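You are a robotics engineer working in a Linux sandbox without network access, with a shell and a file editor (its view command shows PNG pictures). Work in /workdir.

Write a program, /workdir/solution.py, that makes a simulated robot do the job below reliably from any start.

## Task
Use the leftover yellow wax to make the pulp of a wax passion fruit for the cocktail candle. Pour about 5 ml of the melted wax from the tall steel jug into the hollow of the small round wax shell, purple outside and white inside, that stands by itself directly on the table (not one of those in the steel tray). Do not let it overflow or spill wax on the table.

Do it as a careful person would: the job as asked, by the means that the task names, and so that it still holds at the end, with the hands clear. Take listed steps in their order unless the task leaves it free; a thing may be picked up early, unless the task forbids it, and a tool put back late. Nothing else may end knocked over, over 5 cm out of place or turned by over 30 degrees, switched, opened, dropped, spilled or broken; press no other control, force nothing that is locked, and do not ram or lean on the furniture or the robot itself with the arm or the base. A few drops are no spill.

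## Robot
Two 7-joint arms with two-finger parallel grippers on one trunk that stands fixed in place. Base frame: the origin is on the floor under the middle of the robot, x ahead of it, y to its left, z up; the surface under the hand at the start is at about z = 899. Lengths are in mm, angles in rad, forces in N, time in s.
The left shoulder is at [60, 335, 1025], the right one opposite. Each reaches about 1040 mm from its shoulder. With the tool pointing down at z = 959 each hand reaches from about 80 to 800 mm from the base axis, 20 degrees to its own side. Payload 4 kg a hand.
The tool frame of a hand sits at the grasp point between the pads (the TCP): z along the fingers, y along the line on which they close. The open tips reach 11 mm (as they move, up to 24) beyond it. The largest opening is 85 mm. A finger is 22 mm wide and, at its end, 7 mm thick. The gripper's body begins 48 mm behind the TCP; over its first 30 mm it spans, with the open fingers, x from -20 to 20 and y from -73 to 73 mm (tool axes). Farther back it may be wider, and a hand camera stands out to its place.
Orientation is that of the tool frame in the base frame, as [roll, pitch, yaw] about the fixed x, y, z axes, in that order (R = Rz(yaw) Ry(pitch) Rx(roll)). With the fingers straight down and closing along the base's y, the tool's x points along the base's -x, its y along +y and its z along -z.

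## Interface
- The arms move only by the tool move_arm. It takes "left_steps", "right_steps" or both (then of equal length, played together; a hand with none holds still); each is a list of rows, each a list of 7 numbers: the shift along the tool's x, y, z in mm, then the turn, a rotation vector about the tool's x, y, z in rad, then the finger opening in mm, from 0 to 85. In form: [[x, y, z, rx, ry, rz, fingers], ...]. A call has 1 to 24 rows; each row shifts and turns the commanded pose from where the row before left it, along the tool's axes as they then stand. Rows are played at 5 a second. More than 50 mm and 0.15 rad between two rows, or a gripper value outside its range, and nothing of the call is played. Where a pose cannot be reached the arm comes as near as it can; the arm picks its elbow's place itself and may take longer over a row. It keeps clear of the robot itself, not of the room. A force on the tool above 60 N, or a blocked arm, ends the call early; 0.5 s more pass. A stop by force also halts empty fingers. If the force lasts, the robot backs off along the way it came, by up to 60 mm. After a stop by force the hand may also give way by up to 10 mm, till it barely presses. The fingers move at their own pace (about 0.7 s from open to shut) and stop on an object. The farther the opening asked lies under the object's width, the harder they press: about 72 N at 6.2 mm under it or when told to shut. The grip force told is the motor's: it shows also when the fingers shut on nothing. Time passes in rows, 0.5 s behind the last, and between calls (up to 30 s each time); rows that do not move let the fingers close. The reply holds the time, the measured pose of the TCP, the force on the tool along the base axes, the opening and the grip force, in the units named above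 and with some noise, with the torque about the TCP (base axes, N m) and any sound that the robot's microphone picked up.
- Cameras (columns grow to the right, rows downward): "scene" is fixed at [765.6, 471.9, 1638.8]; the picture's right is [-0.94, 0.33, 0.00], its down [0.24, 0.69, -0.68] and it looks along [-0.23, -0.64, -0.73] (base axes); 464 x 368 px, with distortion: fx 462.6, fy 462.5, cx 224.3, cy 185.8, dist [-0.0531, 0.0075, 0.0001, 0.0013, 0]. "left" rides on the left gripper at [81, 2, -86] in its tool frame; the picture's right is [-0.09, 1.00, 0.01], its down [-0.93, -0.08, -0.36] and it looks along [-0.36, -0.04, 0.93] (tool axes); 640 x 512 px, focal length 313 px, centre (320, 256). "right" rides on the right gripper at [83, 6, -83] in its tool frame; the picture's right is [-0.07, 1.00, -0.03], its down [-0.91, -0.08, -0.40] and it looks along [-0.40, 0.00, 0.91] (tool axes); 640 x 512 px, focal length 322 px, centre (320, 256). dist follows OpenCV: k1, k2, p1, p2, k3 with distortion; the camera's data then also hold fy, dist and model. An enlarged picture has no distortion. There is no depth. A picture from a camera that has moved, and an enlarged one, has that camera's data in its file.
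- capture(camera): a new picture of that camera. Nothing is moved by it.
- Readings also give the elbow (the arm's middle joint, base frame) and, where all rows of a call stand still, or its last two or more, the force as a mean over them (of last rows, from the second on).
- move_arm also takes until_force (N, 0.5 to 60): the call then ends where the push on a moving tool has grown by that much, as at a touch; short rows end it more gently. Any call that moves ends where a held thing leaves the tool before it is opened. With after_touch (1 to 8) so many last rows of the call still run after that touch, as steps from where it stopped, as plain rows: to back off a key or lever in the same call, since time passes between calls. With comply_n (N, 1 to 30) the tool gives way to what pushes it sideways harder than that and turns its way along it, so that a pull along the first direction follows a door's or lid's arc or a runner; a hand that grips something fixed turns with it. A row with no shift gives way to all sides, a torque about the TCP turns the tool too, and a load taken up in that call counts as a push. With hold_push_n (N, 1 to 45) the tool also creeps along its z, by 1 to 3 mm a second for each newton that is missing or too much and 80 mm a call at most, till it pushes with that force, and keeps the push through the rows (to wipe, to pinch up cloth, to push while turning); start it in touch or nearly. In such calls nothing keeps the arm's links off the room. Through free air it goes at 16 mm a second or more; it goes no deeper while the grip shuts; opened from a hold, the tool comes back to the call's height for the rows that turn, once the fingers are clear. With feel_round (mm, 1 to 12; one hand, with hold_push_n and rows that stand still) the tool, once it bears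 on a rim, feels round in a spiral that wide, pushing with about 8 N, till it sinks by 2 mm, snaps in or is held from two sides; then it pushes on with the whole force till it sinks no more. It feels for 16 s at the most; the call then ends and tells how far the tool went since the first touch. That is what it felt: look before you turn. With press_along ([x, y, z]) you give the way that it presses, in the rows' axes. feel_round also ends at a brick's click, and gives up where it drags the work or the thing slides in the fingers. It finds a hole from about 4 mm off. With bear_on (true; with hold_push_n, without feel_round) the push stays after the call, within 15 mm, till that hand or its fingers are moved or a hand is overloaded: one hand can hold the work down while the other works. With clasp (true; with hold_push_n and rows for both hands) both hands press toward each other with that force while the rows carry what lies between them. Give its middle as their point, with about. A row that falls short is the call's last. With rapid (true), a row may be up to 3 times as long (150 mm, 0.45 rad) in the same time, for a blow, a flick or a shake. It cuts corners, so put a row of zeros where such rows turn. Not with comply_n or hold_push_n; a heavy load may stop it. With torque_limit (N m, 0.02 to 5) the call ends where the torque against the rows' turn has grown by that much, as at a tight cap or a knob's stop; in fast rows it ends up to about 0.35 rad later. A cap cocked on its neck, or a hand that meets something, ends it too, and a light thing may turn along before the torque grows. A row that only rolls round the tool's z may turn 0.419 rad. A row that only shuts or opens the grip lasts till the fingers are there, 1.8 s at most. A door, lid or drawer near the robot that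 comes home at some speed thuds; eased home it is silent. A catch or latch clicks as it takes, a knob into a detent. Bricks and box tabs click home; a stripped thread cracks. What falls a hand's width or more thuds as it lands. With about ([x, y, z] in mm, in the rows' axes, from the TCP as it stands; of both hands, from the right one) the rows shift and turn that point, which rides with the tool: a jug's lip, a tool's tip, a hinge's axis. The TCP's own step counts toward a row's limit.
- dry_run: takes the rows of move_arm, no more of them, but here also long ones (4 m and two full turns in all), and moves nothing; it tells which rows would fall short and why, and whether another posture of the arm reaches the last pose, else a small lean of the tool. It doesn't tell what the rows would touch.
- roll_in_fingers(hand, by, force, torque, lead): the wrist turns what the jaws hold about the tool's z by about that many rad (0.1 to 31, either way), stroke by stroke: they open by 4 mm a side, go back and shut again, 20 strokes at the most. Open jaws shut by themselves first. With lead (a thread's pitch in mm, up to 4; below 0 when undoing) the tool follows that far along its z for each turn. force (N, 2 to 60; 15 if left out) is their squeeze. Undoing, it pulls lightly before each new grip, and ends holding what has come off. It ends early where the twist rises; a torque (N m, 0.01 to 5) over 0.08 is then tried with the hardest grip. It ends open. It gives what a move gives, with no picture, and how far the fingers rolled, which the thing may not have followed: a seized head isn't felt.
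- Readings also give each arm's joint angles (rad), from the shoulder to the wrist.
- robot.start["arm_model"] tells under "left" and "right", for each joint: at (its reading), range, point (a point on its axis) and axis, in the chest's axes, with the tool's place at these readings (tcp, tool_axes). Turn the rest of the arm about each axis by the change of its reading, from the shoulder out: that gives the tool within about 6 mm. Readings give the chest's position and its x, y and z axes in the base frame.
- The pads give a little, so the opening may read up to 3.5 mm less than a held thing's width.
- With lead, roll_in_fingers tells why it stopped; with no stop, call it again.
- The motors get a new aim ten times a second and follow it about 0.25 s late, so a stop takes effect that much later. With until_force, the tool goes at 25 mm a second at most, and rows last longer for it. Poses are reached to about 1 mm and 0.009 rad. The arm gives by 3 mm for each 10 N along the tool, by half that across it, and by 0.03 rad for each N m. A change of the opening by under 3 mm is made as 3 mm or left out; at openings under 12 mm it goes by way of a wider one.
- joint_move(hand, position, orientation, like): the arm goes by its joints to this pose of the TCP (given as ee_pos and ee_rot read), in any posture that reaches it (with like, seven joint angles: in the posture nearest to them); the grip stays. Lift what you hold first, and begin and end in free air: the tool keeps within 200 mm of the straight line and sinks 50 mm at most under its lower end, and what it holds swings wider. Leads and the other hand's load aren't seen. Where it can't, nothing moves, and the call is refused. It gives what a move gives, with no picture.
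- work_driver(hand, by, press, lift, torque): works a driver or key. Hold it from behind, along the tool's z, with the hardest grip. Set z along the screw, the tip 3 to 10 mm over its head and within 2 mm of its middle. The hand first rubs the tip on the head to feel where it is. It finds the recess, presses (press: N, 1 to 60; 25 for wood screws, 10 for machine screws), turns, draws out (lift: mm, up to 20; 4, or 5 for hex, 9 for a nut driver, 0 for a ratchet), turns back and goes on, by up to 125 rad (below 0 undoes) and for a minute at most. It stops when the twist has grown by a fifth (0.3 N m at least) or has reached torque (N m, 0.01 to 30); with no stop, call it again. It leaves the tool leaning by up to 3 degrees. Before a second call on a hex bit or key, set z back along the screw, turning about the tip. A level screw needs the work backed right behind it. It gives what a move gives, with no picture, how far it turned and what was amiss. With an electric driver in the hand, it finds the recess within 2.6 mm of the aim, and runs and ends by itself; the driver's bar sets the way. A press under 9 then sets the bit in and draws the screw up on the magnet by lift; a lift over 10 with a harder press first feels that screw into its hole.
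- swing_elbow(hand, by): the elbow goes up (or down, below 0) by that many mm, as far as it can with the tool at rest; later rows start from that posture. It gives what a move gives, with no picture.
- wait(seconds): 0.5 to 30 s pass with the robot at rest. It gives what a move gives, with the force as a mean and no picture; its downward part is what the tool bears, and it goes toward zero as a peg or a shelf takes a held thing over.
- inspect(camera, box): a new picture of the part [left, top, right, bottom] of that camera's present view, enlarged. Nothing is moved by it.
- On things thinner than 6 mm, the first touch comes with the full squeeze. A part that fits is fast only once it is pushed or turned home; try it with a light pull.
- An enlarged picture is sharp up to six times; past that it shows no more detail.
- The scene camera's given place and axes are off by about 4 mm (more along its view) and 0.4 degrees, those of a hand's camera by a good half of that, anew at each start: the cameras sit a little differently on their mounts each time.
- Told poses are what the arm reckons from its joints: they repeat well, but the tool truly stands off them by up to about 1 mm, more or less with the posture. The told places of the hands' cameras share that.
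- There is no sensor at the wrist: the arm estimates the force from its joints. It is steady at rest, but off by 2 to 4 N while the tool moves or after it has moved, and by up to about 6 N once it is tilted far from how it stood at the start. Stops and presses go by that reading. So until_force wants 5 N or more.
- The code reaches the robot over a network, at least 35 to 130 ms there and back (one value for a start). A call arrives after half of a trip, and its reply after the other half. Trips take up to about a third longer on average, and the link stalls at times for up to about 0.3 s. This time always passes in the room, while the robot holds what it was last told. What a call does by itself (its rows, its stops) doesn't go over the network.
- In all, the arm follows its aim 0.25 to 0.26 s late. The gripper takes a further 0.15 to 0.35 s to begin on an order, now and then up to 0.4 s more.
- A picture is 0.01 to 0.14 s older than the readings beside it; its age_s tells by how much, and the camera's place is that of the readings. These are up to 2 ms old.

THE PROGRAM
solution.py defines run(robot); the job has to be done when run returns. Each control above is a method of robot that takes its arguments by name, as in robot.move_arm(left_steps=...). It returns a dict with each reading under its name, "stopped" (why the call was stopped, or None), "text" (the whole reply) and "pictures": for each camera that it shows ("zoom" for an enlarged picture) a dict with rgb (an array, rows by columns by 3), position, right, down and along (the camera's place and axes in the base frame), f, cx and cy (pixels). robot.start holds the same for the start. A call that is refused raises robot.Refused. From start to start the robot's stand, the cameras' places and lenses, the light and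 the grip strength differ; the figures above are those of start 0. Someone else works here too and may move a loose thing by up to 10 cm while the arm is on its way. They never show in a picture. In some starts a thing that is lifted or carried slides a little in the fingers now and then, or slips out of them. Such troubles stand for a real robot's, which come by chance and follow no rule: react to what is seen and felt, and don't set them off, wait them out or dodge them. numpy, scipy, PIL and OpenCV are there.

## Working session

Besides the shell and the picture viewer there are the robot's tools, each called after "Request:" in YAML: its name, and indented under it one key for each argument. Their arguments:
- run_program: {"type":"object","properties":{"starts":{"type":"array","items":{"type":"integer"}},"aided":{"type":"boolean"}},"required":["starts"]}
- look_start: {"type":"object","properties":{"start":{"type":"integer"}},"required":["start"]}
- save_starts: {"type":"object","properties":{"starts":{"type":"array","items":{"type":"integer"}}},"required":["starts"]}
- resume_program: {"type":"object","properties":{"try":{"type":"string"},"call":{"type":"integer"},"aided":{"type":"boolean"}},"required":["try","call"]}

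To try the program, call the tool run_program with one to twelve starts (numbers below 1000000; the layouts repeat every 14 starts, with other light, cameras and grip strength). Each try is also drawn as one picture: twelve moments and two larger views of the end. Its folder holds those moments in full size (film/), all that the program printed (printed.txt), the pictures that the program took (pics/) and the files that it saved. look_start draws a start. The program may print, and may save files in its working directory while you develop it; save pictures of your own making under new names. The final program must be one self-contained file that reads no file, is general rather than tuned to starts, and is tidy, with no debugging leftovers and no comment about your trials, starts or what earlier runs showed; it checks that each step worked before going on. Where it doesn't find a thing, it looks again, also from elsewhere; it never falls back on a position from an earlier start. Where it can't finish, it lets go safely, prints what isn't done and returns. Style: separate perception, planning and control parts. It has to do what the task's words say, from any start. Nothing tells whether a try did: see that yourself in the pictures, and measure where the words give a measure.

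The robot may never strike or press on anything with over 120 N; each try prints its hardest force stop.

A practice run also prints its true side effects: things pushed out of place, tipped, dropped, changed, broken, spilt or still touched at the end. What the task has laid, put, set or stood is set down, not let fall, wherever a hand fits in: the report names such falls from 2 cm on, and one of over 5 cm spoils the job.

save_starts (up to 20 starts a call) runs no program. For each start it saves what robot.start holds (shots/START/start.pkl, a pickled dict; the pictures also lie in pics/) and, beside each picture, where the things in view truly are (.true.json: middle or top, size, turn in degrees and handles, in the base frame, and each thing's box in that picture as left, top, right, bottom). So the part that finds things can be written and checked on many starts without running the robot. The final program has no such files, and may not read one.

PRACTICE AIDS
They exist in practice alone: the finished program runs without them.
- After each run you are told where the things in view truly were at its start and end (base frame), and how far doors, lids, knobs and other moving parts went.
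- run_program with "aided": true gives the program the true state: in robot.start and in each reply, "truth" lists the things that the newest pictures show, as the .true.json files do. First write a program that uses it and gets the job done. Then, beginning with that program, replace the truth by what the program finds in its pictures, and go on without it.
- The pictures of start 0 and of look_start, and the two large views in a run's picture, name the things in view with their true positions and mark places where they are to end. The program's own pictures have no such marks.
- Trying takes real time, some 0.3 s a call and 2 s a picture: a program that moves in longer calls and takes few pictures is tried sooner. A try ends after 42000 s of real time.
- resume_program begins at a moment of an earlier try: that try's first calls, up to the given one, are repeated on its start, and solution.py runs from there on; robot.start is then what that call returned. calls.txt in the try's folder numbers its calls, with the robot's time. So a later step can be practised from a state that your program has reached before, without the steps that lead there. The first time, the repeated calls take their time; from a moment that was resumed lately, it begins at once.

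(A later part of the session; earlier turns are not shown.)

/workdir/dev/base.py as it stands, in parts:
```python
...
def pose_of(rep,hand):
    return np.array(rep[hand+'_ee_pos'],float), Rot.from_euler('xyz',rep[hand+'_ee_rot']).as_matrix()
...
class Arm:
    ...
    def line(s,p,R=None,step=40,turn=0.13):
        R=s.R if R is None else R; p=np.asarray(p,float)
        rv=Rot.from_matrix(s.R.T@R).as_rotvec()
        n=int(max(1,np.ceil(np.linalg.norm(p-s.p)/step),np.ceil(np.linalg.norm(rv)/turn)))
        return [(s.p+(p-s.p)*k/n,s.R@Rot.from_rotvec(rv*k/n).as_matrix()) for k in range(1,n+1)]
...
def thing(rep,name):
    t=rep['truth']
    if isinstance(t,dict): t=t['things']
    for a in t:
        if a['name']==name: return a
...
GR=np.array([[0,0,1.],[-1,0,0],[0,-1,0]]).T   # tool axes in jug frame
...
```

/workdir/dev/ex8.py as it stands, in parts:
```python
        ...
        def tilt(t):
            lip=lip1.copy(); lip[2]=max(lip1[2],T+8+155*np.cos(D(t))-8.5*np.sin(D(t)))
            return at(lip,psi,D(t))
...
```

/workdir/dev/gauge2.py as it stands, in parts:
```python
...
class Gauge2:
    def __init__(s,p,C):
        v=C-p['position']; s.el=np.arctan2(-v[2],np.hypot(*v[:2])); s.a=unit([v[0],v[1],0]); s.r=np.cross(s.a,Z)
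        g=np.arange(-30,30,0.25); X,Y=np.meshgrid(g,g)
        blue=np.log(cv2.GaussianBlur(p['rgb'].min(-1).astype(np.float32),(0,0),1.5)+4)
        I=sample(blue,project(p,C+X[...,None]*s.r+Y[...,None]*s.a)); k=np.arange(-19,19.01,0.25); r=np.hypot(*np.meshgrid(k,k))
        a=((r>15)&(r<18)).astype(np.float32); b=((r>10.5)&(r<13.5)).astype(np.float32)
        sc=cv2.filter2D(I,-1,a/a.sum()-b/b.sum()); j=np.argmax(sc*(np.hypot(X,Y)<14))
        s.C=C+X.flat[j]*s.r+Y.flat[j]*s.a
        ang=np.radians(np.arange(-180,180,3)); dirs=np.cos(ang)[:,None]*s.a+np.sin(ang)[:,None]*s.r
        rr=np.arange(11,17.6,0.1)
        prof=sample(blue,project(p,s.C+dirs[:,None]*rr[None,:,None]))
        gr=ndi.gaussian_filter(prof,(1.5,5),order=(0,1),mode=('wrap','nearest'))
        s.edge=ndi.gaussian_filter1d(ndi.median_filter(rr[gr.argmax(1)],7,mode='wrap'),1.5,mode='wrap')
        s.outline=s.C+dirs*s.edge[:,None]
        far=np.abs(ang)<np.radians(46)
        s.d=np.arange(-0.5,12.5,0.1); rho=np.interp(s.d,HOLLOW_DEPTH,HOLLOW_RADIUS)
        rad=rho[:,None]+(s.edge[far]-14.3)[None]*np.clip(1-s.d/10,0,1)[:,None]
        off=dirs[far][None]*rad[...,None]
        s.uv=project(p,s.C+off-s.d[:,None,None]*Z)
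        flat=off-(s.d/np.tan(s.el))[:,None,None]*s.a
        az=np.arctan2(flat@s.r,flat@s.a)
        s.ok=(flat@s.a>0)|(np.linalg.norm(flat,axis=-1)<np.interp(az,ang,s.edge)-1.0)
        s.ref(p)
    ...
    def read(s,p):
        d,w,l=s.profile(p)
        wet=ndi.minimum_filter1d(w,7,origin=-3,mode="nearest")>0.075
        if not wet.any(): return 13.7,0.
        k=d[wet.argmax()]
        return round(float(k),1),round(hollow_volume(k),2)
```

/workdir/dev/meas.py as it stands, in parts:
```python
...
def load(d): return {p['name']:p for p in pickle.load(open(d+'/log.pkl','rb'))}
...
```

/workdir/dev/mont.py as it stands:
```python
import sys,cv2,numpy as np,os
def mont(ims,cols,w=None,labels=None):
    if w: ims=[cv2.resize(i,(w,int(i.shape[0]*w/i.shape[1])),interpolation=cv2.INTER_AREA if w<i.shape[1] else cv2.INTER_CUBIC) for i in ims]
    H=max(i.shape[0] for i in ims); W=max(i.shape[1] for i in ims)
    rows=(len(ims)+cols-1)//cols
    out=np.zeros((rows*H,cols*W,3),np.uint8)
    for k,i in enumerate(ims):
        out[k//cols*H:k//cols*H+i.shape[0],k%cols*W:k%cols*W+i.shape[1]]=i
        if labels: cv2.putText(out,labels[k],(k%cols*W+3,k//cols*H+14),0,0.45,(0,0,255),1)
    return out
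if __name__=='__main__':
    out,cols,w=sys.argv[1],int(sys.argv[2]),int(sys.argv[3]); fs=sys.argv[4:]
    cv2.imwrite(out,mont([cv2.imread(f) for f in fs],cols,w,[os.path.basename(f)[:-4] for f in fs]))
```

View /workdir/view/a.png

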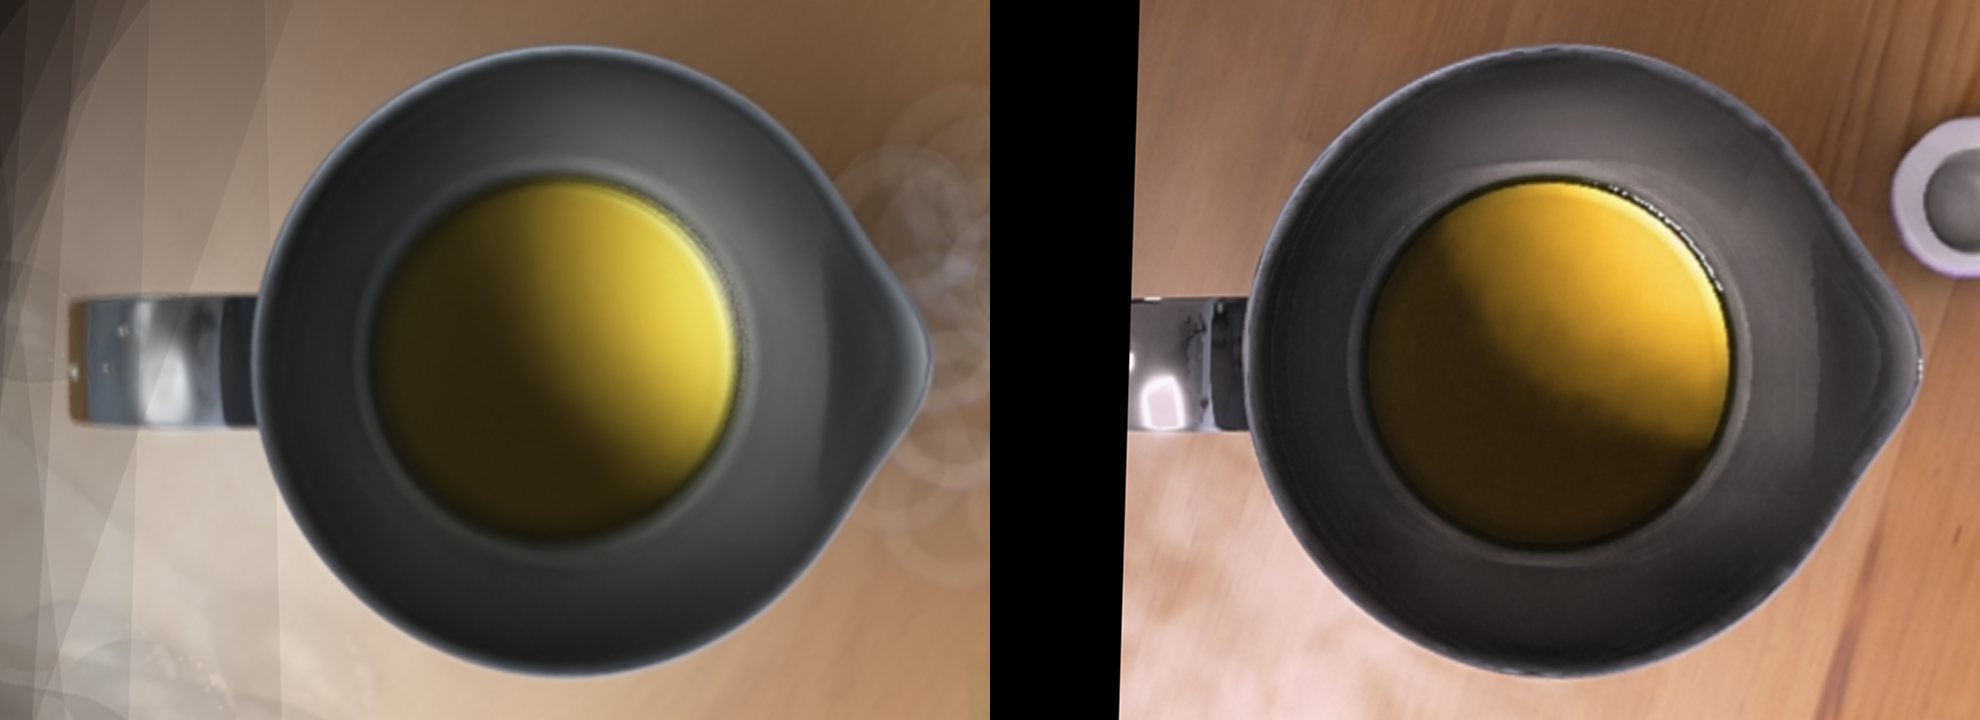

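```bash
cd /workdir; mkdir -p src
cat > src/a_head.py <<'E'
"""Pour about 5 ml of melted wax from the steel jug into the wax fruit shell.

The left hand takes the jug by its handle and pours in short doses. The right
hand's camera surveys the table and reads the level in the shell after each dose.
Lengths are in mm, angles in rad, volumes in ml.
"""
import warnings
from dataclasses import dataclass

import cv2
import numpy as np
from scipy import ndimage, optimize
from scipy.spatial.transform import Rotation

# ------------------------------------------------------------------ geometry

DEG = np.pi / 180
UP = np.array([0.0, 0.0, 1.0])


def unit(vector):
    vector = np.asarray(vector, float)
    return vector / np.linalg.norm(vector, axis=-1, keepdims=True)


def level_direction(heading):
    """Horizontal unit vector(s) with the given heading."""
    heading = np.asarray(heading, float)
    return np.stack([np.cos(heading), np.sin(heading), np.zeros_like(heading)], -1)


def heading_of(vector):
    return float(np.arctan2(vector[1], vector[0]))


def wrap(angle):
    return (angle + np.pi) % (2 * np.pi) - np.pi


def turned(rotation_vector):
    return Rotation.from_rotvec(rotation_vector).as_matrix()


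def tilted(heading, tilt=0.0):
    """Axes whose x has this heading and dips below the horizontal by the tilt."""
    return Rotation.from_euler("ZY", [heading, tilt]).as_matrix()


@dataclass
class Pose:
    position: np.ndarray
    axes: np.ndarray

    def __matmul__(self, other):
        return Pose(self.apply(other.position), self.axes @ other.axes)

    def apply(self, points):
        return np.asarray(points, float) @ self.axes.T + self.position

    def inverse(self):
        return Pose(-self.axes.T @ self.position, self.axes.T)

    def shifted(self, shift):
        return Pose(self.position + shift, self.axes)

    def step_to(self, other):
        """Shift and rotation vector, in this pose's own axes, that lead to the other pose."""
        step = self.inverse() @ other
        return step.position, Rotation.from_matrix(step.axes).as_rotvec()

    def distance_to(self, other):
        return tuple(np.linalg.norm(part) for part in self.step_to(other))

    def towards(self, other, share):
        shift, turn = self.step_to(other)
        return self @ Pose(shift * share, turned(turn * share))


# ------------------------------------------------------- shapes of the things

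TABLE_HEIGHT = 899.0  # rough; only the searches begin from it

# The jug's frame lies in the middle of its mouth, x towards the spout, z up.
JUG_HEIGHT = 155.0
JUG_RADIUS = 53.0
SPOUT_REACH = 7.8
SPOUT_SPREAD = 16 * DEG
LIP = np.array([60.0, 0.0, 0.0])
STRAP_HALF_WIDTH = 11.7
STRAP_ARCH = np.array([[-60.5, -15.5], [-65.5, -13.8], [-70.5, -13.2], [-76.5, -14.0],
                       [-82.5, -16.5], [-87.5, -20.5], [-91.5, -26.5]])  # x, z

# A shell's place is the middle of its mouth.
SHELL_HEIGHT = 21.0
SHELL_RADIUS = 21.0
MOUTH_RADIUS = 14.3
HOLLOW_DEPTHS = np.array([0.0, 2.0, 5.0, 8.1, 10.5, 12.3, 13.3, 13.7])
HOLLOW_RADII = np.array([MOUTH_RADIUS, 13.8, 13.2, 12.3, 10.3, 7.0, 3.7, 0.0])


def jug_edges():
    """Points along the jug's rim and its strap's edges, and the tangents there."""
    angles = np.arange(-180, 180, 2.5) * DEG
    radii = JUG_RADIUS + SPOUT_REACH * np.exp(-(angles / SPOUT_SPREAD) ** 2)
    curves = [level_direction(angles) * radii[:, None]]
    x = np.linspace(STRAP_ARCH[0, 0], STRAP_ARCH[-1, 0], 20)
    z = np.interp(-x, -STRAP_ARCH[:, 0], STRAP_ARCH[:, 1])
    for y in (-STRAP_HALF_WIDTH, STRAP_HALF_WIDTH):
        curves.append(np.column_stack([x, np.full_like(x, y), z]))
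    return np.vstack(curves), np.vstack([unit(np.gradient(c, axis=0)) for c in curves])


def hollow_volume(depth):
    """What the shell holds when filled to this depth under its mouth."""
    depths = np.linspace(depth, HOLLOW_DEPTHS[-1], 80)
    areas = np.pi * np.interp(depths, HOLLOW_DEPTHS, HOLLOW_RADII) ** 2
    return float(areas.mean() * (depths[-1] - depth)) / 1000


JUG_POINTS, JUG_TANGENTS = jug_edges()

E
cat > src/b_see.py <<'E'

# ---------------------------------------------------------------- perception

LIGHT, WARM, PURPLE = range(3)  # channels of View.tones


class View:
    """A picture with its camera."""

    def __init__(self, picture, camera):
        self.camera = camera
        self.rgb = np.asarray(picture["rgb"], np.float32)
        self.pose = Pose(np.array(picture["position"], float),
                         np.column_stack([picture[k] for k in ("right", "down", "along")]))
        self.focal = picture["f"]
        self.centre = np.array([picture["cx"], picture["cy"]], float)
        self.size = np.array(self.rgb.shape[1::-1])

    def project(self, points):
        local = (np.asarray(points, float) - self.pose.position) @ self.pose.axes
        return self.centre + self.focal * local[..., :2] / np.maximum(local[..., 2:], 1.0)

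    def shows(self, points):
        pixels = self.project(points)
        return np.all((pixels > 2) & (pixels < self.size - 2), axis=-1)

    def pixels_per_mm(self, point):
        return self.focal / np.linalg.norm(point - self.pose.position)

    def tones(self, blur):
        """Logarithmic lightness, yellow against blue, and purple against green."""
        red, green, blue = cv2.split(cv2.GaussianBlur(self.rgb, (0, 0), blur) + 4)
        return np.log(cv2.merge([(red + green + blue) / 3, (red + green) / 2 / blue,
                                 np.sqrt(red * blue) / green]))

    def sample(self, image, points):
        """The image's values at the places where these points in space appear."""
        pixels = (self.project(points) - 0.5).astype(np.float32)
        grid = pixels.reshape(pixels.shape[0], -1, 2)
        values = cv2.remap(image, grid, None, cv2.INTER_LINEAR, borderMode=cv2.BORDER_REPLICATE)
        return values.reshape(pixels.shape[:-1] + image.shape[2:])


class EdgeMap:
    """Tells how well curves in space lie on a picture's edges."""

    def __init__(self, view, blur):
        self.view = view
        tones = view.tones(blur)[..., :2] * np.float32([1.0, 2.0]) * np.float32(blur)
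        self.slopes = np.dstack([np.gradient(tones, axis=1), np.gradient(tones, axis=0)])

    def support(self, points, tangents):
        """For each point, 0 (no edge of its direction there) to 1 (a strong one)."""
        slopes = self.view.sample(self.slopes, points)
        along = unit(self.view.project(points + tangents) - self.view.project(points) + 1e-9)
        dx, dy, tx, ty = slopes[:, :2], slopes[:, 2:], along[:, :1], along[:, 1:]
        across = np.linalg.norm(dx * ty - dy * tx, axis=1)
        lengthwise = np.linalg.norm(dx * tx + dy * ty, axis=1)
        return across / (across + 2 * lengthwise + 0.08)

    def jug_support(self, jug, chosen=slice(None)):
        return self.support(jug.apply(JUG_POINTS[chosen]), JUG_TANGENTS[chosen] @ jug.axes.T).mean()


@dataclass
class Sighting:
    """Where one picture puts a thing, its distance judged by its usual size."""
    view: View
    place: np.ndarray
    quality: float
    heading: float = 0.0


def climb(score, start, steps):
    """The arguments of the score's maximum nearest to the start."""
    start, steps = np.asarray(start, float), np.asarray(steps, float)
    for reach in (1.0, 0.5):
        simplex = np.vstack([np.zeros(len(start)), np.eye(len(start)) * reach])
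        found = optimize.minimize(lambda x: -score(start + x * steps), simplex[0], method="Nelder-Mead",
                                  options={"initial_simplex": simplex, "xatol": 0.02, "fatol": 1e-4})
        start = start + found.x * steps
    return start


def level_grid(middle, reach, spacing):
    offsets = np.arange(-reach, reach + spacing / 2, spacing)
    x, y = np.meshgrid(offsets, offsets)
    return np.asarray(middle, float) + np.stack([x, y, np.zeros_like(x)], -1)


def ring(middle, radii):
    """Points on level circles: one row for each radius."""
    return middle + np.multiply.outer(radii, level_direction(np.arange(0, 360, 5) * DEG))


def peaks(score, window, count):
    rows, columns = np.nonzero((score == ndimage.maximum_filter(score, window)) & (score > 0))
    order = np.argsort(-score[rows, columns])[:count]
    return list(zip(rows[order], columns[order]))


def circle_candidates(view, middle, reach, radius, count):
    """Likely middles of level circles of this radius at the height of the given middle."""
    spacing = radius / 24
    grid = level_grid(middle, reach, spacing)
    plan = view.sample(view.tones(1.0), grid)[..., :2] * np.float32([1.0, 2.0])
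    dy, dx = np.gradient(cv2.GaussianBlur(plan, (0, 0), 1.0), axis=(0, 1))
    energy = ((dx * dx + dy * dy).sum(-1) + 0.04 ** 2) / np.maximum(view.shows(grid), 1e-9)
    offsets = level_grid(np.zeros(3), 1.25 * radius, spacing)
    band = np.exp(-((np.linalg.norm(offsets, axis=-1) - radius) / (0.07 * radius)) ** 2)
    doubled = 2 * np.arctan2(offsets[..., 1], offsets[..., 0])
    score = (cv2.filter2D((dx * dx - dy * dy).sum(-1) / energy, -1, band * np.cos(doubled))
             + cv2.filter2D((2 * dx * dy).sum(-1) / energy, -1, band * np.sin(doubled)))
    return [grid[peak] for peak in peaks(score, 9, count)]


def sight_axes(view, place):
    """Two directions across the line of sight to the place, and that line."""
    along = unit(place - view.pose.position)
    across = unit(np.cross(view.pose.axes[:, 1], along))
    return np.column_stack([across, np.cross(along, across), along])


def fit_standing_jug(edge_maps, place):
    """Fit an upright jug to the edges near this place, from the coarsest map to the finest."""
    view = edge_maps[0].view
    axes = sight_axes(view, place)

    def jug(x):
        return Pose(place + axes @ x[:3], tilted(x[3]))

    best = np.zeros(4)
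    for edges in edge_maps:
        best[3] = max(np.arange(-180, 180, 3) * DEG, key=lambda h: edges.jug_support(jug([*best[:3], h])))
        best = climb(lambda x: edges.jug_support(jug(x)), best, [1.5, 1.5, 8.0, 2 * DEG])
    return Sighting(view, jug(best).position, edge_maps[-1].jug_support(jug(best)), wrap(best[3]))


def find_jug(view, middle, reach):
    """The jug whose mouth lies within reach of the middle: a spouted rim round a grey inside."""
    edge_maps = [EdgeMap(view, max(1.0, mm * view.pixels_per_mm(middle))) for mm in (2.0, 1.2, 0.6)]
    tones = view.tones(1.5)
    found = []
    for place in circle_candidates(view, middle, reach, JUG_RADIUS, 3):
        sighting = fit_standing_jug(edge_maps, place)
        inside = view.sample(tones, ring(sighting.place, JUG_RADIUS * np.array([0.75, 0.88])))
        grey = np.mean((np.abs(inside[..., WARM]) < 0.35) & (np.abs(inside[..., PURPLE]) < 0.25))
        whole = view.shows(ring(sighting.place, np.array([JUG_RADIUS]))).mean()
        sighting.dbg=(round(sighting.quality,2),round(grey,2),round(whole,2))
        found.append(sighting)
    return found
E
cat > dev/t2.py <<'E'
import sys,glob,time,pickle
exec(open('/workdir/src/a_head.py').read()+open('/workdir/src/b_see.py').read())
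sys.path.insert(0,'/workdir/dev'); import meas as M
def tj(p):
    j=M.thing(p,'steel pouring jug'); y=j['yaw']*DEG; return np.array(j['handles'][0])+tilted(y)@[94.3,0,55],y
for d in sorted(glob.glob('runs/007*')+glob.glob('runs/010*')):
    L=M.load(d); O,y=tj(L['wide'])
    for k in ['wide','jtop','jobl','pre']:
        if k not in L: continue
        v=View(L[k],L[k]['cam']); t=time.time()
        f=find_jug(v,np.array([700,-30,1054.]),350) if k=='wide' else find_jug(v,O+np.random.randn(3)*6,120)
        print(d[5:],k,(f[0].place-O).round(1),(v.pose.axes.T@(f[0].place-O)).round(1),round(wrap(f[0].heading-y)/DEG,1),*[s.dbg for s in f],'%.1fs'%(time.time()-t))
E
python3 dev/t2.py | sed 's/np.float64//g; s/np.float32//g; s/[()]//g'
```

```text
007_start1 wide [-4.2 -2.  -3.1] [0.4 5.6 0.2] -0.0 0.64, 1.0, 1.0 0.41, 0.35, 1.0 0.33, 0.49, 1.0 0.3s
007_start1 jtop [-3.   0.6 -8.4] [-1.7  5.1  7.1] 1.0 0.61, 1.0, 1.0 0.29, 0.53, 1.0 0.28, 0.42, 1.0 0.3s
007_start1 jobl [-1.8  3.3 -5.8] [-1.2  4.7  5. ] 0.4 0.65, 0.9, 1.0 0.29, 0.06, 1.0 0.24, 0.37, 1.0 0.3s
007_start1 pre [ 5.1  3.  -6.2] [-5.7  5.2  3.8] 3.7 0.57, 1.0, 1.0 0.27, 0.47, 1.0 0.38, 0.46, 1.0 0.3s
007_start14 wide [-3.2 -2.5  1.2] [ 1.2  2.7 -3. ] 0.4 0.59, 0.97, 1.0 0.39, 0.12, 1.0 0.25, 0.0, 1.0 0.3s
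007_start14 jtop [-0.2  0.  -7.1] [-0.3  2.   6.8] 1.0 0.67, 1.0, 1.0 0.29, 0.65, 1.0 0.29, 0.75, 1.0 0.3s
007_start14 jobl [ 0.4  3.1 -6.3] [0.4 3.  6.3] 1.6 0.63, 0.9, 1.0 0.25, 0.51, 1.0 0.25, 0.63, 0.94 0.3s
007_start14 pre [ 4.9  2.4 -8.9] [-5.6  6.1  6.4] 5.4 0.54, 1.0, 1.0 0.26, 0.62, 1.0 0.29, 0.45, 1.0 0.3s
007_start2 wide [-6.7  0.4  4. ] [-2.6  3.1 -6.7] 0.3 0.63, 1.0, 1.0 0.28, 0.22, 1.0 0.39, 0.23, 1.0 0.3s
007_start2 jtop [-2.7  2.4 -1.6] [-3.4  1.9  0.8] 2.5 0.62, 1.0, 0.88 0.27, 0.62, 1.0 0.27, 0.42, 1.0 0.3s
007_start2 jobl [-2.   3.7 -1. ] [-3.6  1.5  1.9] 13.0 0.62, 0.92, 1.0 0.28, 0.49, 1.0 0.31, 0.26, 1.0 0.3s
007_start2 pre [ 6.7 -7.  -8.2] [-2.8  3.  12. ] 5.4 0.54, 1.0, 1.0 0.34, 0.28, 1.0 0.33, 0.63, 1.0 0.3s
007_start3 wide [-5.9 -3.6  2.4] [ 1.4  4.5 -5.6] 0.5 0.63, 0.96, 1.0 0.22, 0.48, 1.0 0.37, 0.23, 1.0 0.3s
007_start3 jtop [-3.6 -0.2 -3.9] [-1.1  4.7  2.4] 1.0 0.69, 1.0, 1.0 0.27, 0.35, 1.0 0.28, 0.35, 1.0 0.3s
007_start3 jobl [-2.   1.8 -3.4] [-1.1  3.6  2.2] 0.4 0.67, 0.9, 1.0 0.31, 0.0, 1.0 0.27, 0.47, 1.0 0.3s
007_start3 pre [ 2.9 -2.8 -6.5] [-2.4  3.6  6.3] 3.5 0.54, 1.0, 1.0 0.31, 0.47, 1.0 0.22, 0.54, 0.42 0.3s
007_start4 wide [-3.5  2.5  3.8] [-3.6  0.  -4.5] 0.6 0.63, 0.89, 1.0 0.38, 0.53, 1.0 0.25, 1.0, 0.72 0.3s
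007_start4 jtop [-3.   1.4  1.4] [-2.5  1.6 -1.9] 0.1 0.66, 1.0, 1.0 0.31, 0.71, 1.0 0.16, 0.88, 1.0 0.3s
007_start4 jobl [-3.5 -0.5 -0.6] [-1.5  3.  -1.3] -1.1 0.6, 0.88, 1.0 0.21, 0.64, 1.0 0.27, 0.37, 1.0 0.3s
007_start4 pre [ 5.  -3.8 -4. ] [-2.5  1.5  6.8] 2.4 0.55, 1.0, 1.0 0.33, 1.0, 1.0 0.37, 1.0, 1.0 0.3s
010_start19 wide [-3.  -0.4  5.5] [-0.7 -0.4 -6.2] -0.3 0.63, 1.0, 1.0 0.41, 0.46, 1.0 0.38, 0.45, 1.0 0.3s
010_start19 jtop [-1.   2.2  1.9] [-2.3 -0.5 -2. ] 0.3 0.66, 1.0, 1.0 0.26, 0.59, 1.0 0.22, 0.47, 0.67 0.3s
010_start20 wide [ 3.6 -1.7  1.1] [ 2.8 -3.   0.5] -0.3 0.6, 1.0, 1.0 0.46, 0.22, 1.0 0.26, 0.94, 1.0 0.3s
010_start20 jtop [ 1.2 -1.2 -0. ] [ 1.6 -0.5  0.2] 0.3 0.64, 1.0, 1.0 0.28, 1.0, 1.0 0.27, 0.69, 1.0 0.3s
010_start21 wide [-0.3 -0.9 -3.8] [0.8 2.5 3. ] 0.6 0.66, 0.92, 1.0 0.33, 0.85, 0.38 0.25, 0.02, 0.9 0.3s
010_start21 jtop [-0.2 -0.5 -8. ] [0.8 2.2 7.7] 0.4 0.63, 1.0, 1.0 0.28, 0.58, 1.0 0.27, 0.72, 1.0 0.3s
010_start22 wide [-4.4 -2.   3.3] [ 0.4  2.3 -5.3] 0.3 0.63, 1.0, 1.0 0.4, 0.4, 1.0 0.38, 0.14, 1.0 0.3s
010_start22 jtop [-0.1 -0.1 -3.5] [0.2 0.8 3.4] 0.4 0.66, 1.0, 1.0 0.28, 0.66, 1.0 0.28, 0.58, 1.0 0.3s
010_start23 wide [-2.7 -1.6  9.6] [ 0.6 -2.5 -9.8] -0.2 0.65, 0.98, 1.0 0.4, 0.31, 1.0 0.36, 0.42, 1.0 0.3s
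010_start23 jtop [1.2 0.3 2.8] [ 0.2 -1.9 -2.4] 0.0 0.65, 1.0, 1.0 0.26, 0.49, 1.0 0.2, 0.51, 0.85 0.3s
010_start24 wide [ 0.9  1.2 -6.2] [-0.9  2.1  5.9] 0.2 0.59, 0.88, 1.0 0.33, 0.7, 1.0 0.3, 0.56, 1.0 0.3s
010_start24 jtop [ 0.2 -0.4 -8.3] [0.2 1.6 8.1] -0.3 0.65, 1.0, 1.0 0.27, 0.79, 1.0 0.29, 1.0, 1.0 0.3s
010_start25 wide [ 0.9  0.5 -0.5] [-0.2 -0.6  1. ] -0.0 0.63, 0.97, 1.0 0.36, 0.67, 1.0 0.37, 0.29, 1.0 0.3s
010_start25 jtop [ 0.6 -0.4 -4.7] [0.6 0.3 4.7] -0.4 0.67, 1.0, 1.0 0.28, 1.0, 1.0 0.29, 0.06, 1.0 0.3s
010_start26 wide [-0.6  1.   0.5] [-1.2 -0.1 -0.6] 0.7 0.57, 0.91, 1.0 0.39, 0.4, 1.0 0.23, 0.95, 0.82 0.3s
010_start26 jtop [ 0.1  0.6 -3.8] [-0.7  0.1  3.8] 0.1 0.62, 1.0, 1.0 0.28, 0.76, 1.0 0.3, 1.0, 1.0 0.3s
010_start27 wide [-3.1 -1.5  1.1] [ 0.3  2.3 -2.7] 0.1 0.62, 0.95, 1.0 0.33, 0.36, 1.0 0.23, 1.0, 1.0 0.3s
010_start27 jtop [-3.1 -2.2 -1.3] [1.1 3.8 0.7] -0.3 0.66, 1.0, 1.0 0.34, 0.72, 1.0 0.22, 1.0, 0.85 0.3s
010_start29 wide [ 0.8  1.5 -6.1] [-1.2  2.2  5.9] 1.4 0.59, 1.0, 1.0 0.37, 0.93, 0.46 0.24, 1.0, 0.54 0.3s
010_start29 jtop [-5.  -0.5 -0.1] [-1.6  4.6 -1.3] 1.1 0.66, 1.0, 1.0 0.25, 0.58, 1.0 0.22, 0.45, 1.0 0.3s
```

```bash
cd /workdir; cat > dev/lib.py <<'E'
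import sys,glob,time,pickle
exec(''.join(open(f).read() for f in sorted(glob.glob('/workdir/src/*.py'))))
sys.path.insert(0,'/workdir/dev'); import meas as M
from mont import mont
def tj(p):
    j=M.thing(p,'steel pouring jug'); y=j['yaw']*DEG; return np.array(j['handles'][0])+tilted(y)@[94.3,0,55],y
def ts(p):
    s=M.thing(p,'wax fruit shell'); return np.array([*s['centre'][:2],(s['centre'][2]+10.6+s['foot_top_z'][0]+21.2+s['foot_top_z'][1])/3])
def overlay(v,pts,size=700,pad=15,col=(0,0,255)):
    uv=v.project(pts); ok=v.shows(pts); lo=np.maximum(uv[ok].min(0)-pad,0).astype(int); hi=np.minimum(uv[ok].max(0)+pad,v.size).astype(int)
    s=size/(hi-lo).max(); im=cv2.resize(v.rgb[lo[1]:hi[1],lo[0]:hi[0],::-1].astype(np.uint8),None,fx=s,fy=s,interpolation=cv2.INTER_CUBIC)
    for a in (uv[ok]-lo)*s-0.5: cv2.circle(im,tuple(np.round(a).astype(int)),1,col,-1)
    return im
E
cat > dev/t2.py <<'E'
exec(open('/workdir/dev/lib.py').read())
ims=[]
for d,k in [('007_start14','pre'),('007_start2','pre'),('007_start2','jobl'),('003_start0','jside15_z'),('003_start3','jside25_z'),('003_start0','j60_z')]:
    L=M.load('runs/'+d); O,y=tj(L[k]); v=View(L[k],'x'); f=find_jug(v,O,60)[0]
    print(k,f.place-O,(f.heading-y)/DEG,f.dbg)
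    ims.append(overlay(v,Pose(f.place,tilted(y)).apply(JUG_POINTS),640))
cv2.imwrite('view/a.png',mont(ims,3))
E
python3 dev/t2.py | sed 's/np.float64//g; s/np.float32//g; s/[()]//g'
```

```text
pre [ 4.88372037  2.41407133 -9.03060342] 5.442119164319662 0.54, 1.0, 1.0
pre [ 6.8049598  -6.87535663 -8.01631138] 5.113211850462123 0.54, 1.0, 1.0
jobl [-1.98166443  3.6904731  -1.02163158] 13.049307811980004 0.62, 0.92, 1.0
jside15_z [ 2006.46754198 -1743.01535005   -28.84869395] -205.01491915382837 0.62, 1.0, 1.0
jside25_z [-13.44499472   7.92078119  -3.11687961] -10.29593657948895 0.35, 0.82, 1.0
j60_z [-3.94151408 -0.7619764   3.61680549] 0.081865162076267 0.72, 1.0, 1.0
```

View /workdir/view/a.png

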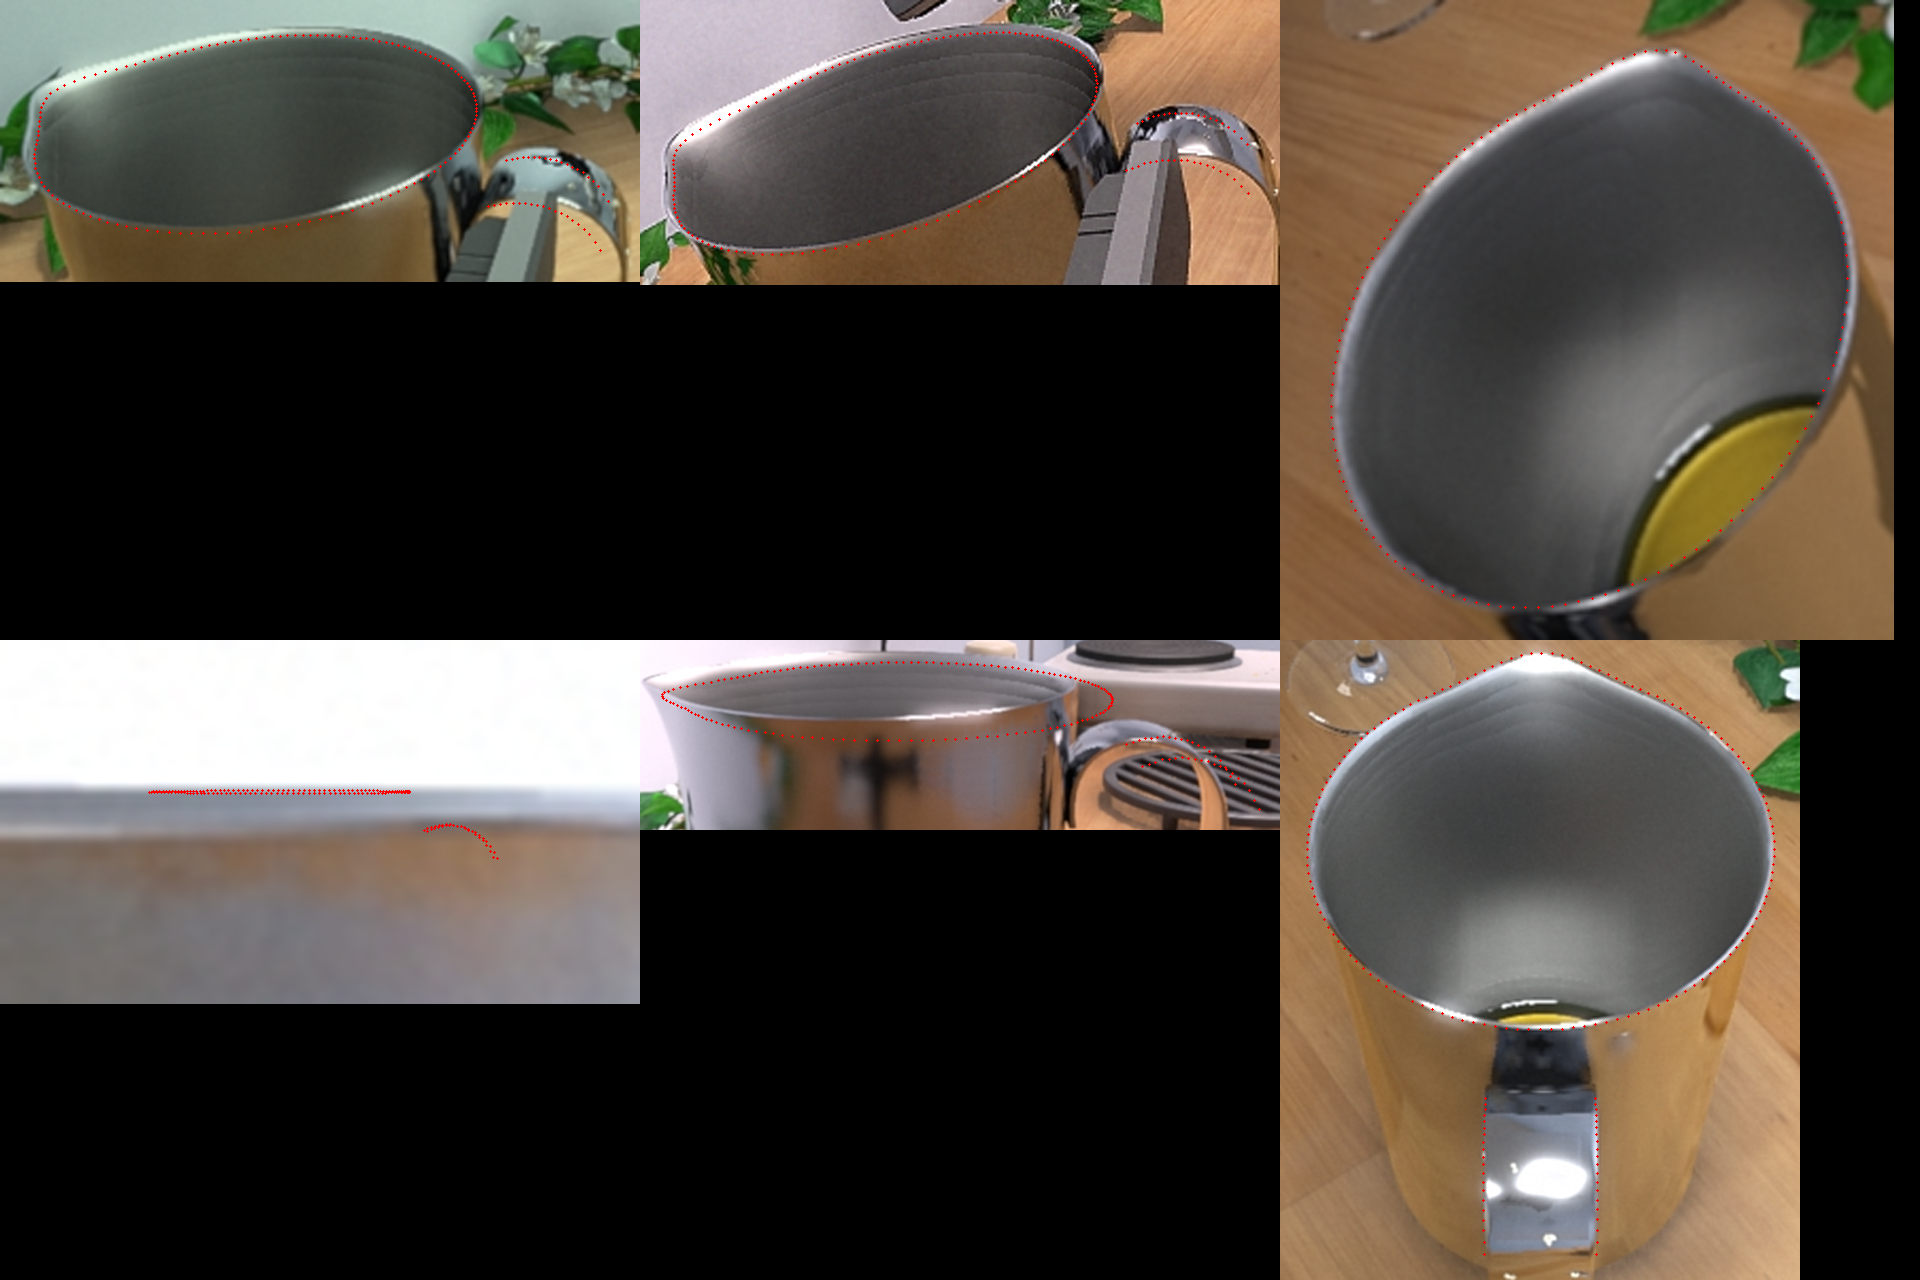

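```bash
cd /workdir; cat > dev/t2.py <<'E'
exec(open('/workdir/dev/lib.py').read())
ims=[]
for d in ['010_start20','010_start23','010_start27']:
  L=M.load('runs/'+d)
  for k in ['shut','tilt']:
    v=View(L[k],'x'); p,Q=M.pose_of(L[k]['read'],'left'); Rj=Q@M.GR.T; jug=Pose(p+Rj@[95,-4,47],Rj)
    ims.append(overlay(v,jug.apply(JUG_POINTS[::2]),900,25))
cv2.imwrite('view/a.png',mont(ims,2))
E
python3 dev/t2.py
```

```text
Traceback (most recent call last):
  File "/workdir/dev/t2.py", line 6, in <module>
    v=View(L[k],'x'); p,Q=M.pose_of(L[k]['read'],'left'); Rj=Q@M.GR.T; jug=Pose(p+Rj@[95,-4,47],Rj)
                          ~~~~~~~~~^^^^^^^^^^^^^^^^^^^^^
  File "/workdir/dev/base.py", line 8, in pose_of
    return np.array(rep[hand+'_ee_pos'],float), Rot.from_euler('xyz',rep[hand+'_ee_rot']).as_matrix()
                    ~~~^^^^^^^^^^^^^^^^
KeyError: 'left_ee_pos'
```

View /workdir/view/a.png

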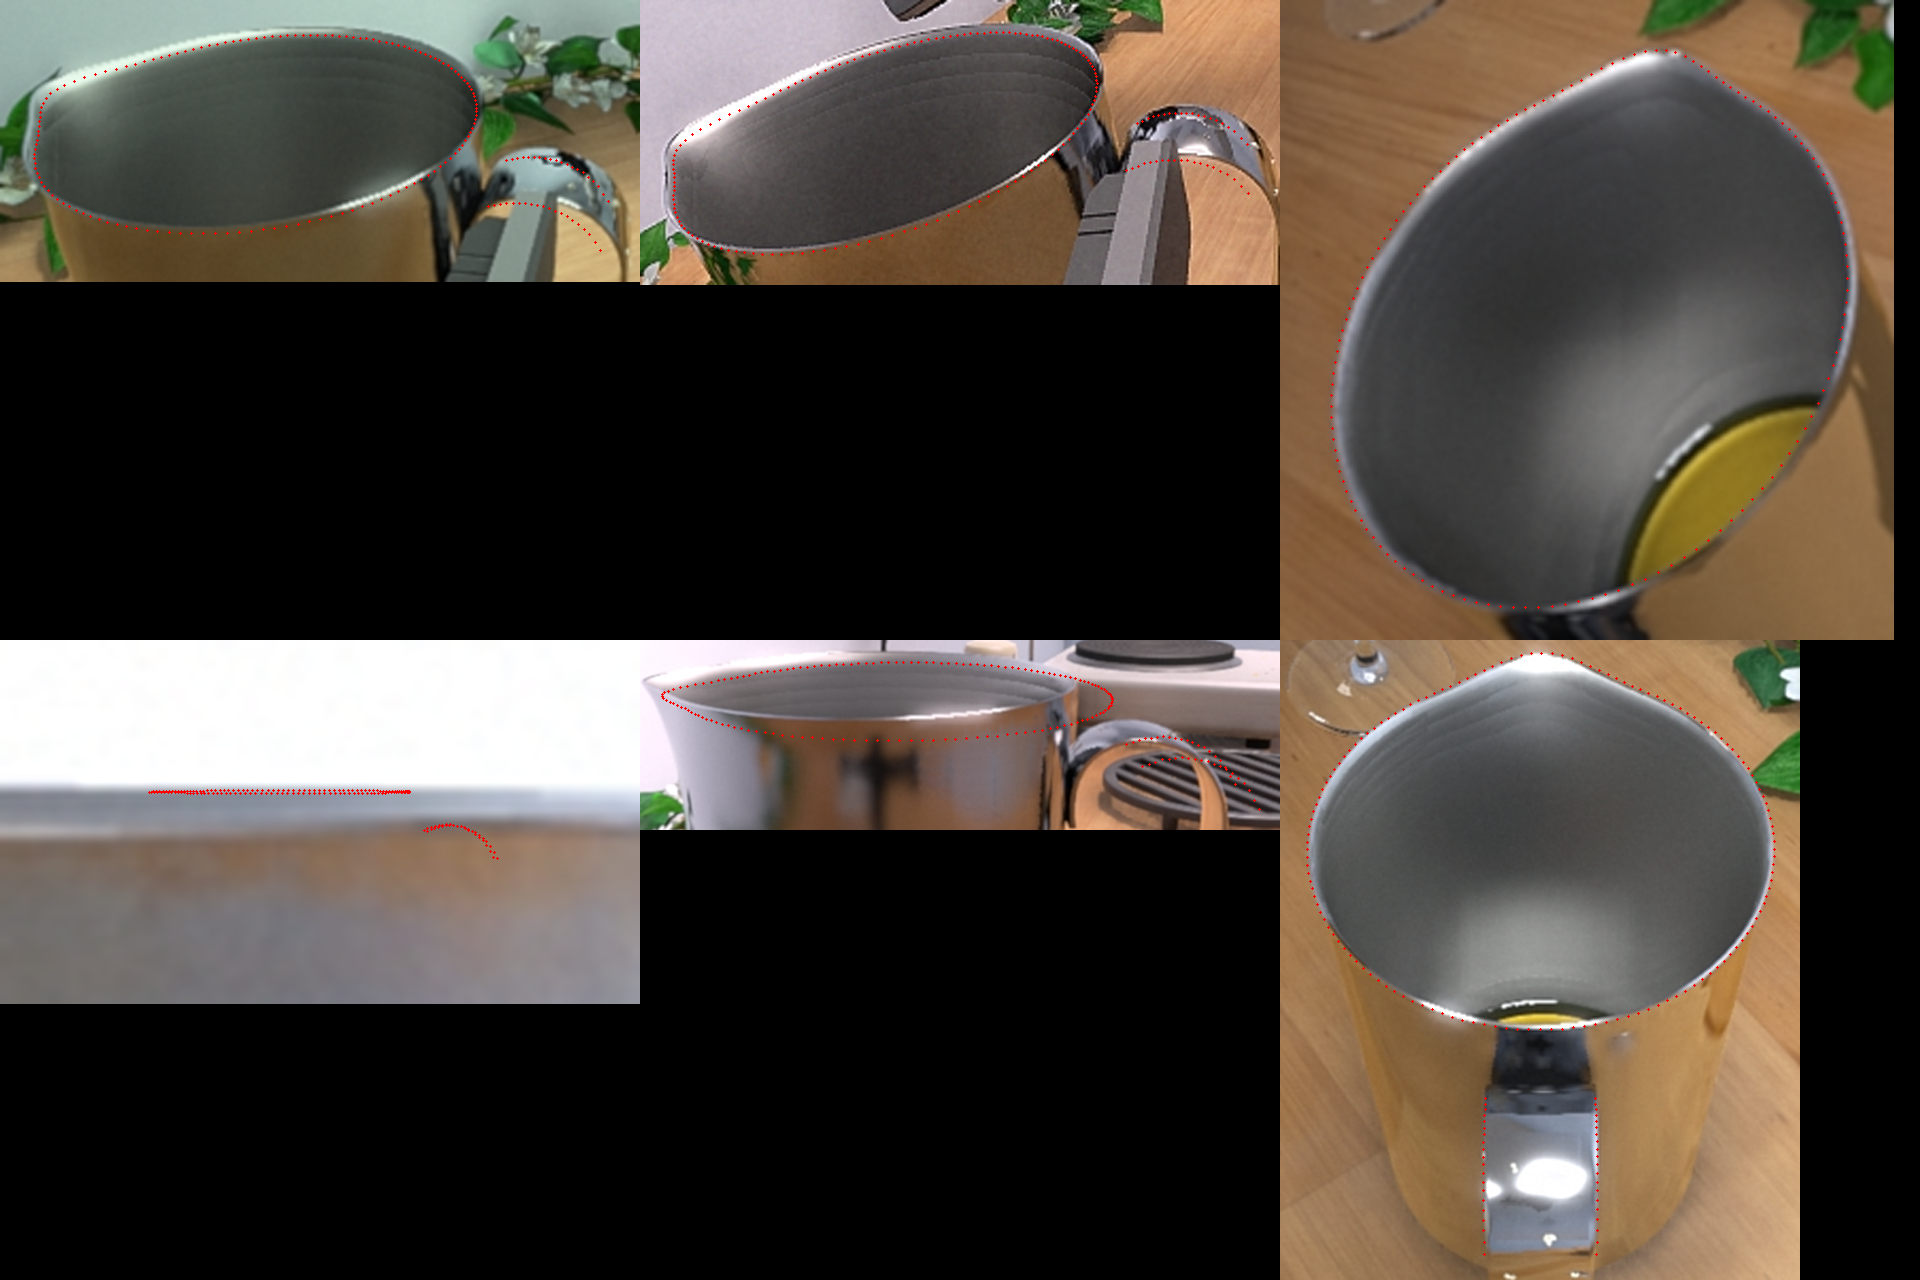

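Request:
save_starts:
  starts: [20,21,22,23,24,25,26,27,29]

```text
shots/20: start.pkl, pics/000_scene.true.json, pics/000_right.true.json, pics/000_left.true.json
shots/21: start.pkl, pics/000_scene.true.json, pics/000_right.true.json, pics/000_left.true.json
shots/22: start.pkl, pics/000_scene.true.json, pics/000_right.true.json, pics/000_left.true.json
shots/23: start.pkl, pics/000_scene.true.json, pics/000_right.true.json, pics/000_left.true.json
shots/24: start.pkl, pics/000_scene.true.json, pics/000_right.true.json, pics/000_left.true.json
shots/25: start.pkl, pics/000_scene.true.json, pics/000_right.true.json, pics/000_left.true.json
shots/26: start.pkl, pics/000_scene.true.json, pics/000_right.true.json, pics/000_left.true.json
shots/27: start.pkl, pics/000_scene.true.json, pics/000_right.true.json, pics/000_left.true.json
shots/29: start.pkl, pics/000_scene.true.json, pics/000_right.true.json, pics/000_left.true.json
```

```bash
cd /workdir; cat >> dev/lib.py <<'E'
def mount_of(d,hand='left'):
    S=pickle.load(open('/workdir/shots/%s/start.pkl'%d.split('start')[1],'rb'))
    return Pose(*M.pose_of(S,hand)).inverse()@View(S['pictures'][hand],hand).pose
E
cat > dev/t2.py <<'E'
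exec(open('/workdir/dev/lib.py').read())
ims=[]
for d in ['010_start20','010_start23','010_start27']:
  L=M.load('runs/'+d)
  for k in ['shut','tilt']:
    v=View(L[k],'x'); T=v.pose@mount_of(d).inverse(); Rj=T.axes@M.GR.T; jug=Pose(T.position+Rj@[95,-4,47],Rj)
    ims.append(overlay(v,jug.apply(JUG_POINTS[::2]),900,25))
print(L['shut']['read'])
cv2.imwrite('view/a.png',mont(ims,2))
E
python3 dev/t2.py
```

```text
{'stopped': None, 'text': 'taken', 'taken': ''}
```

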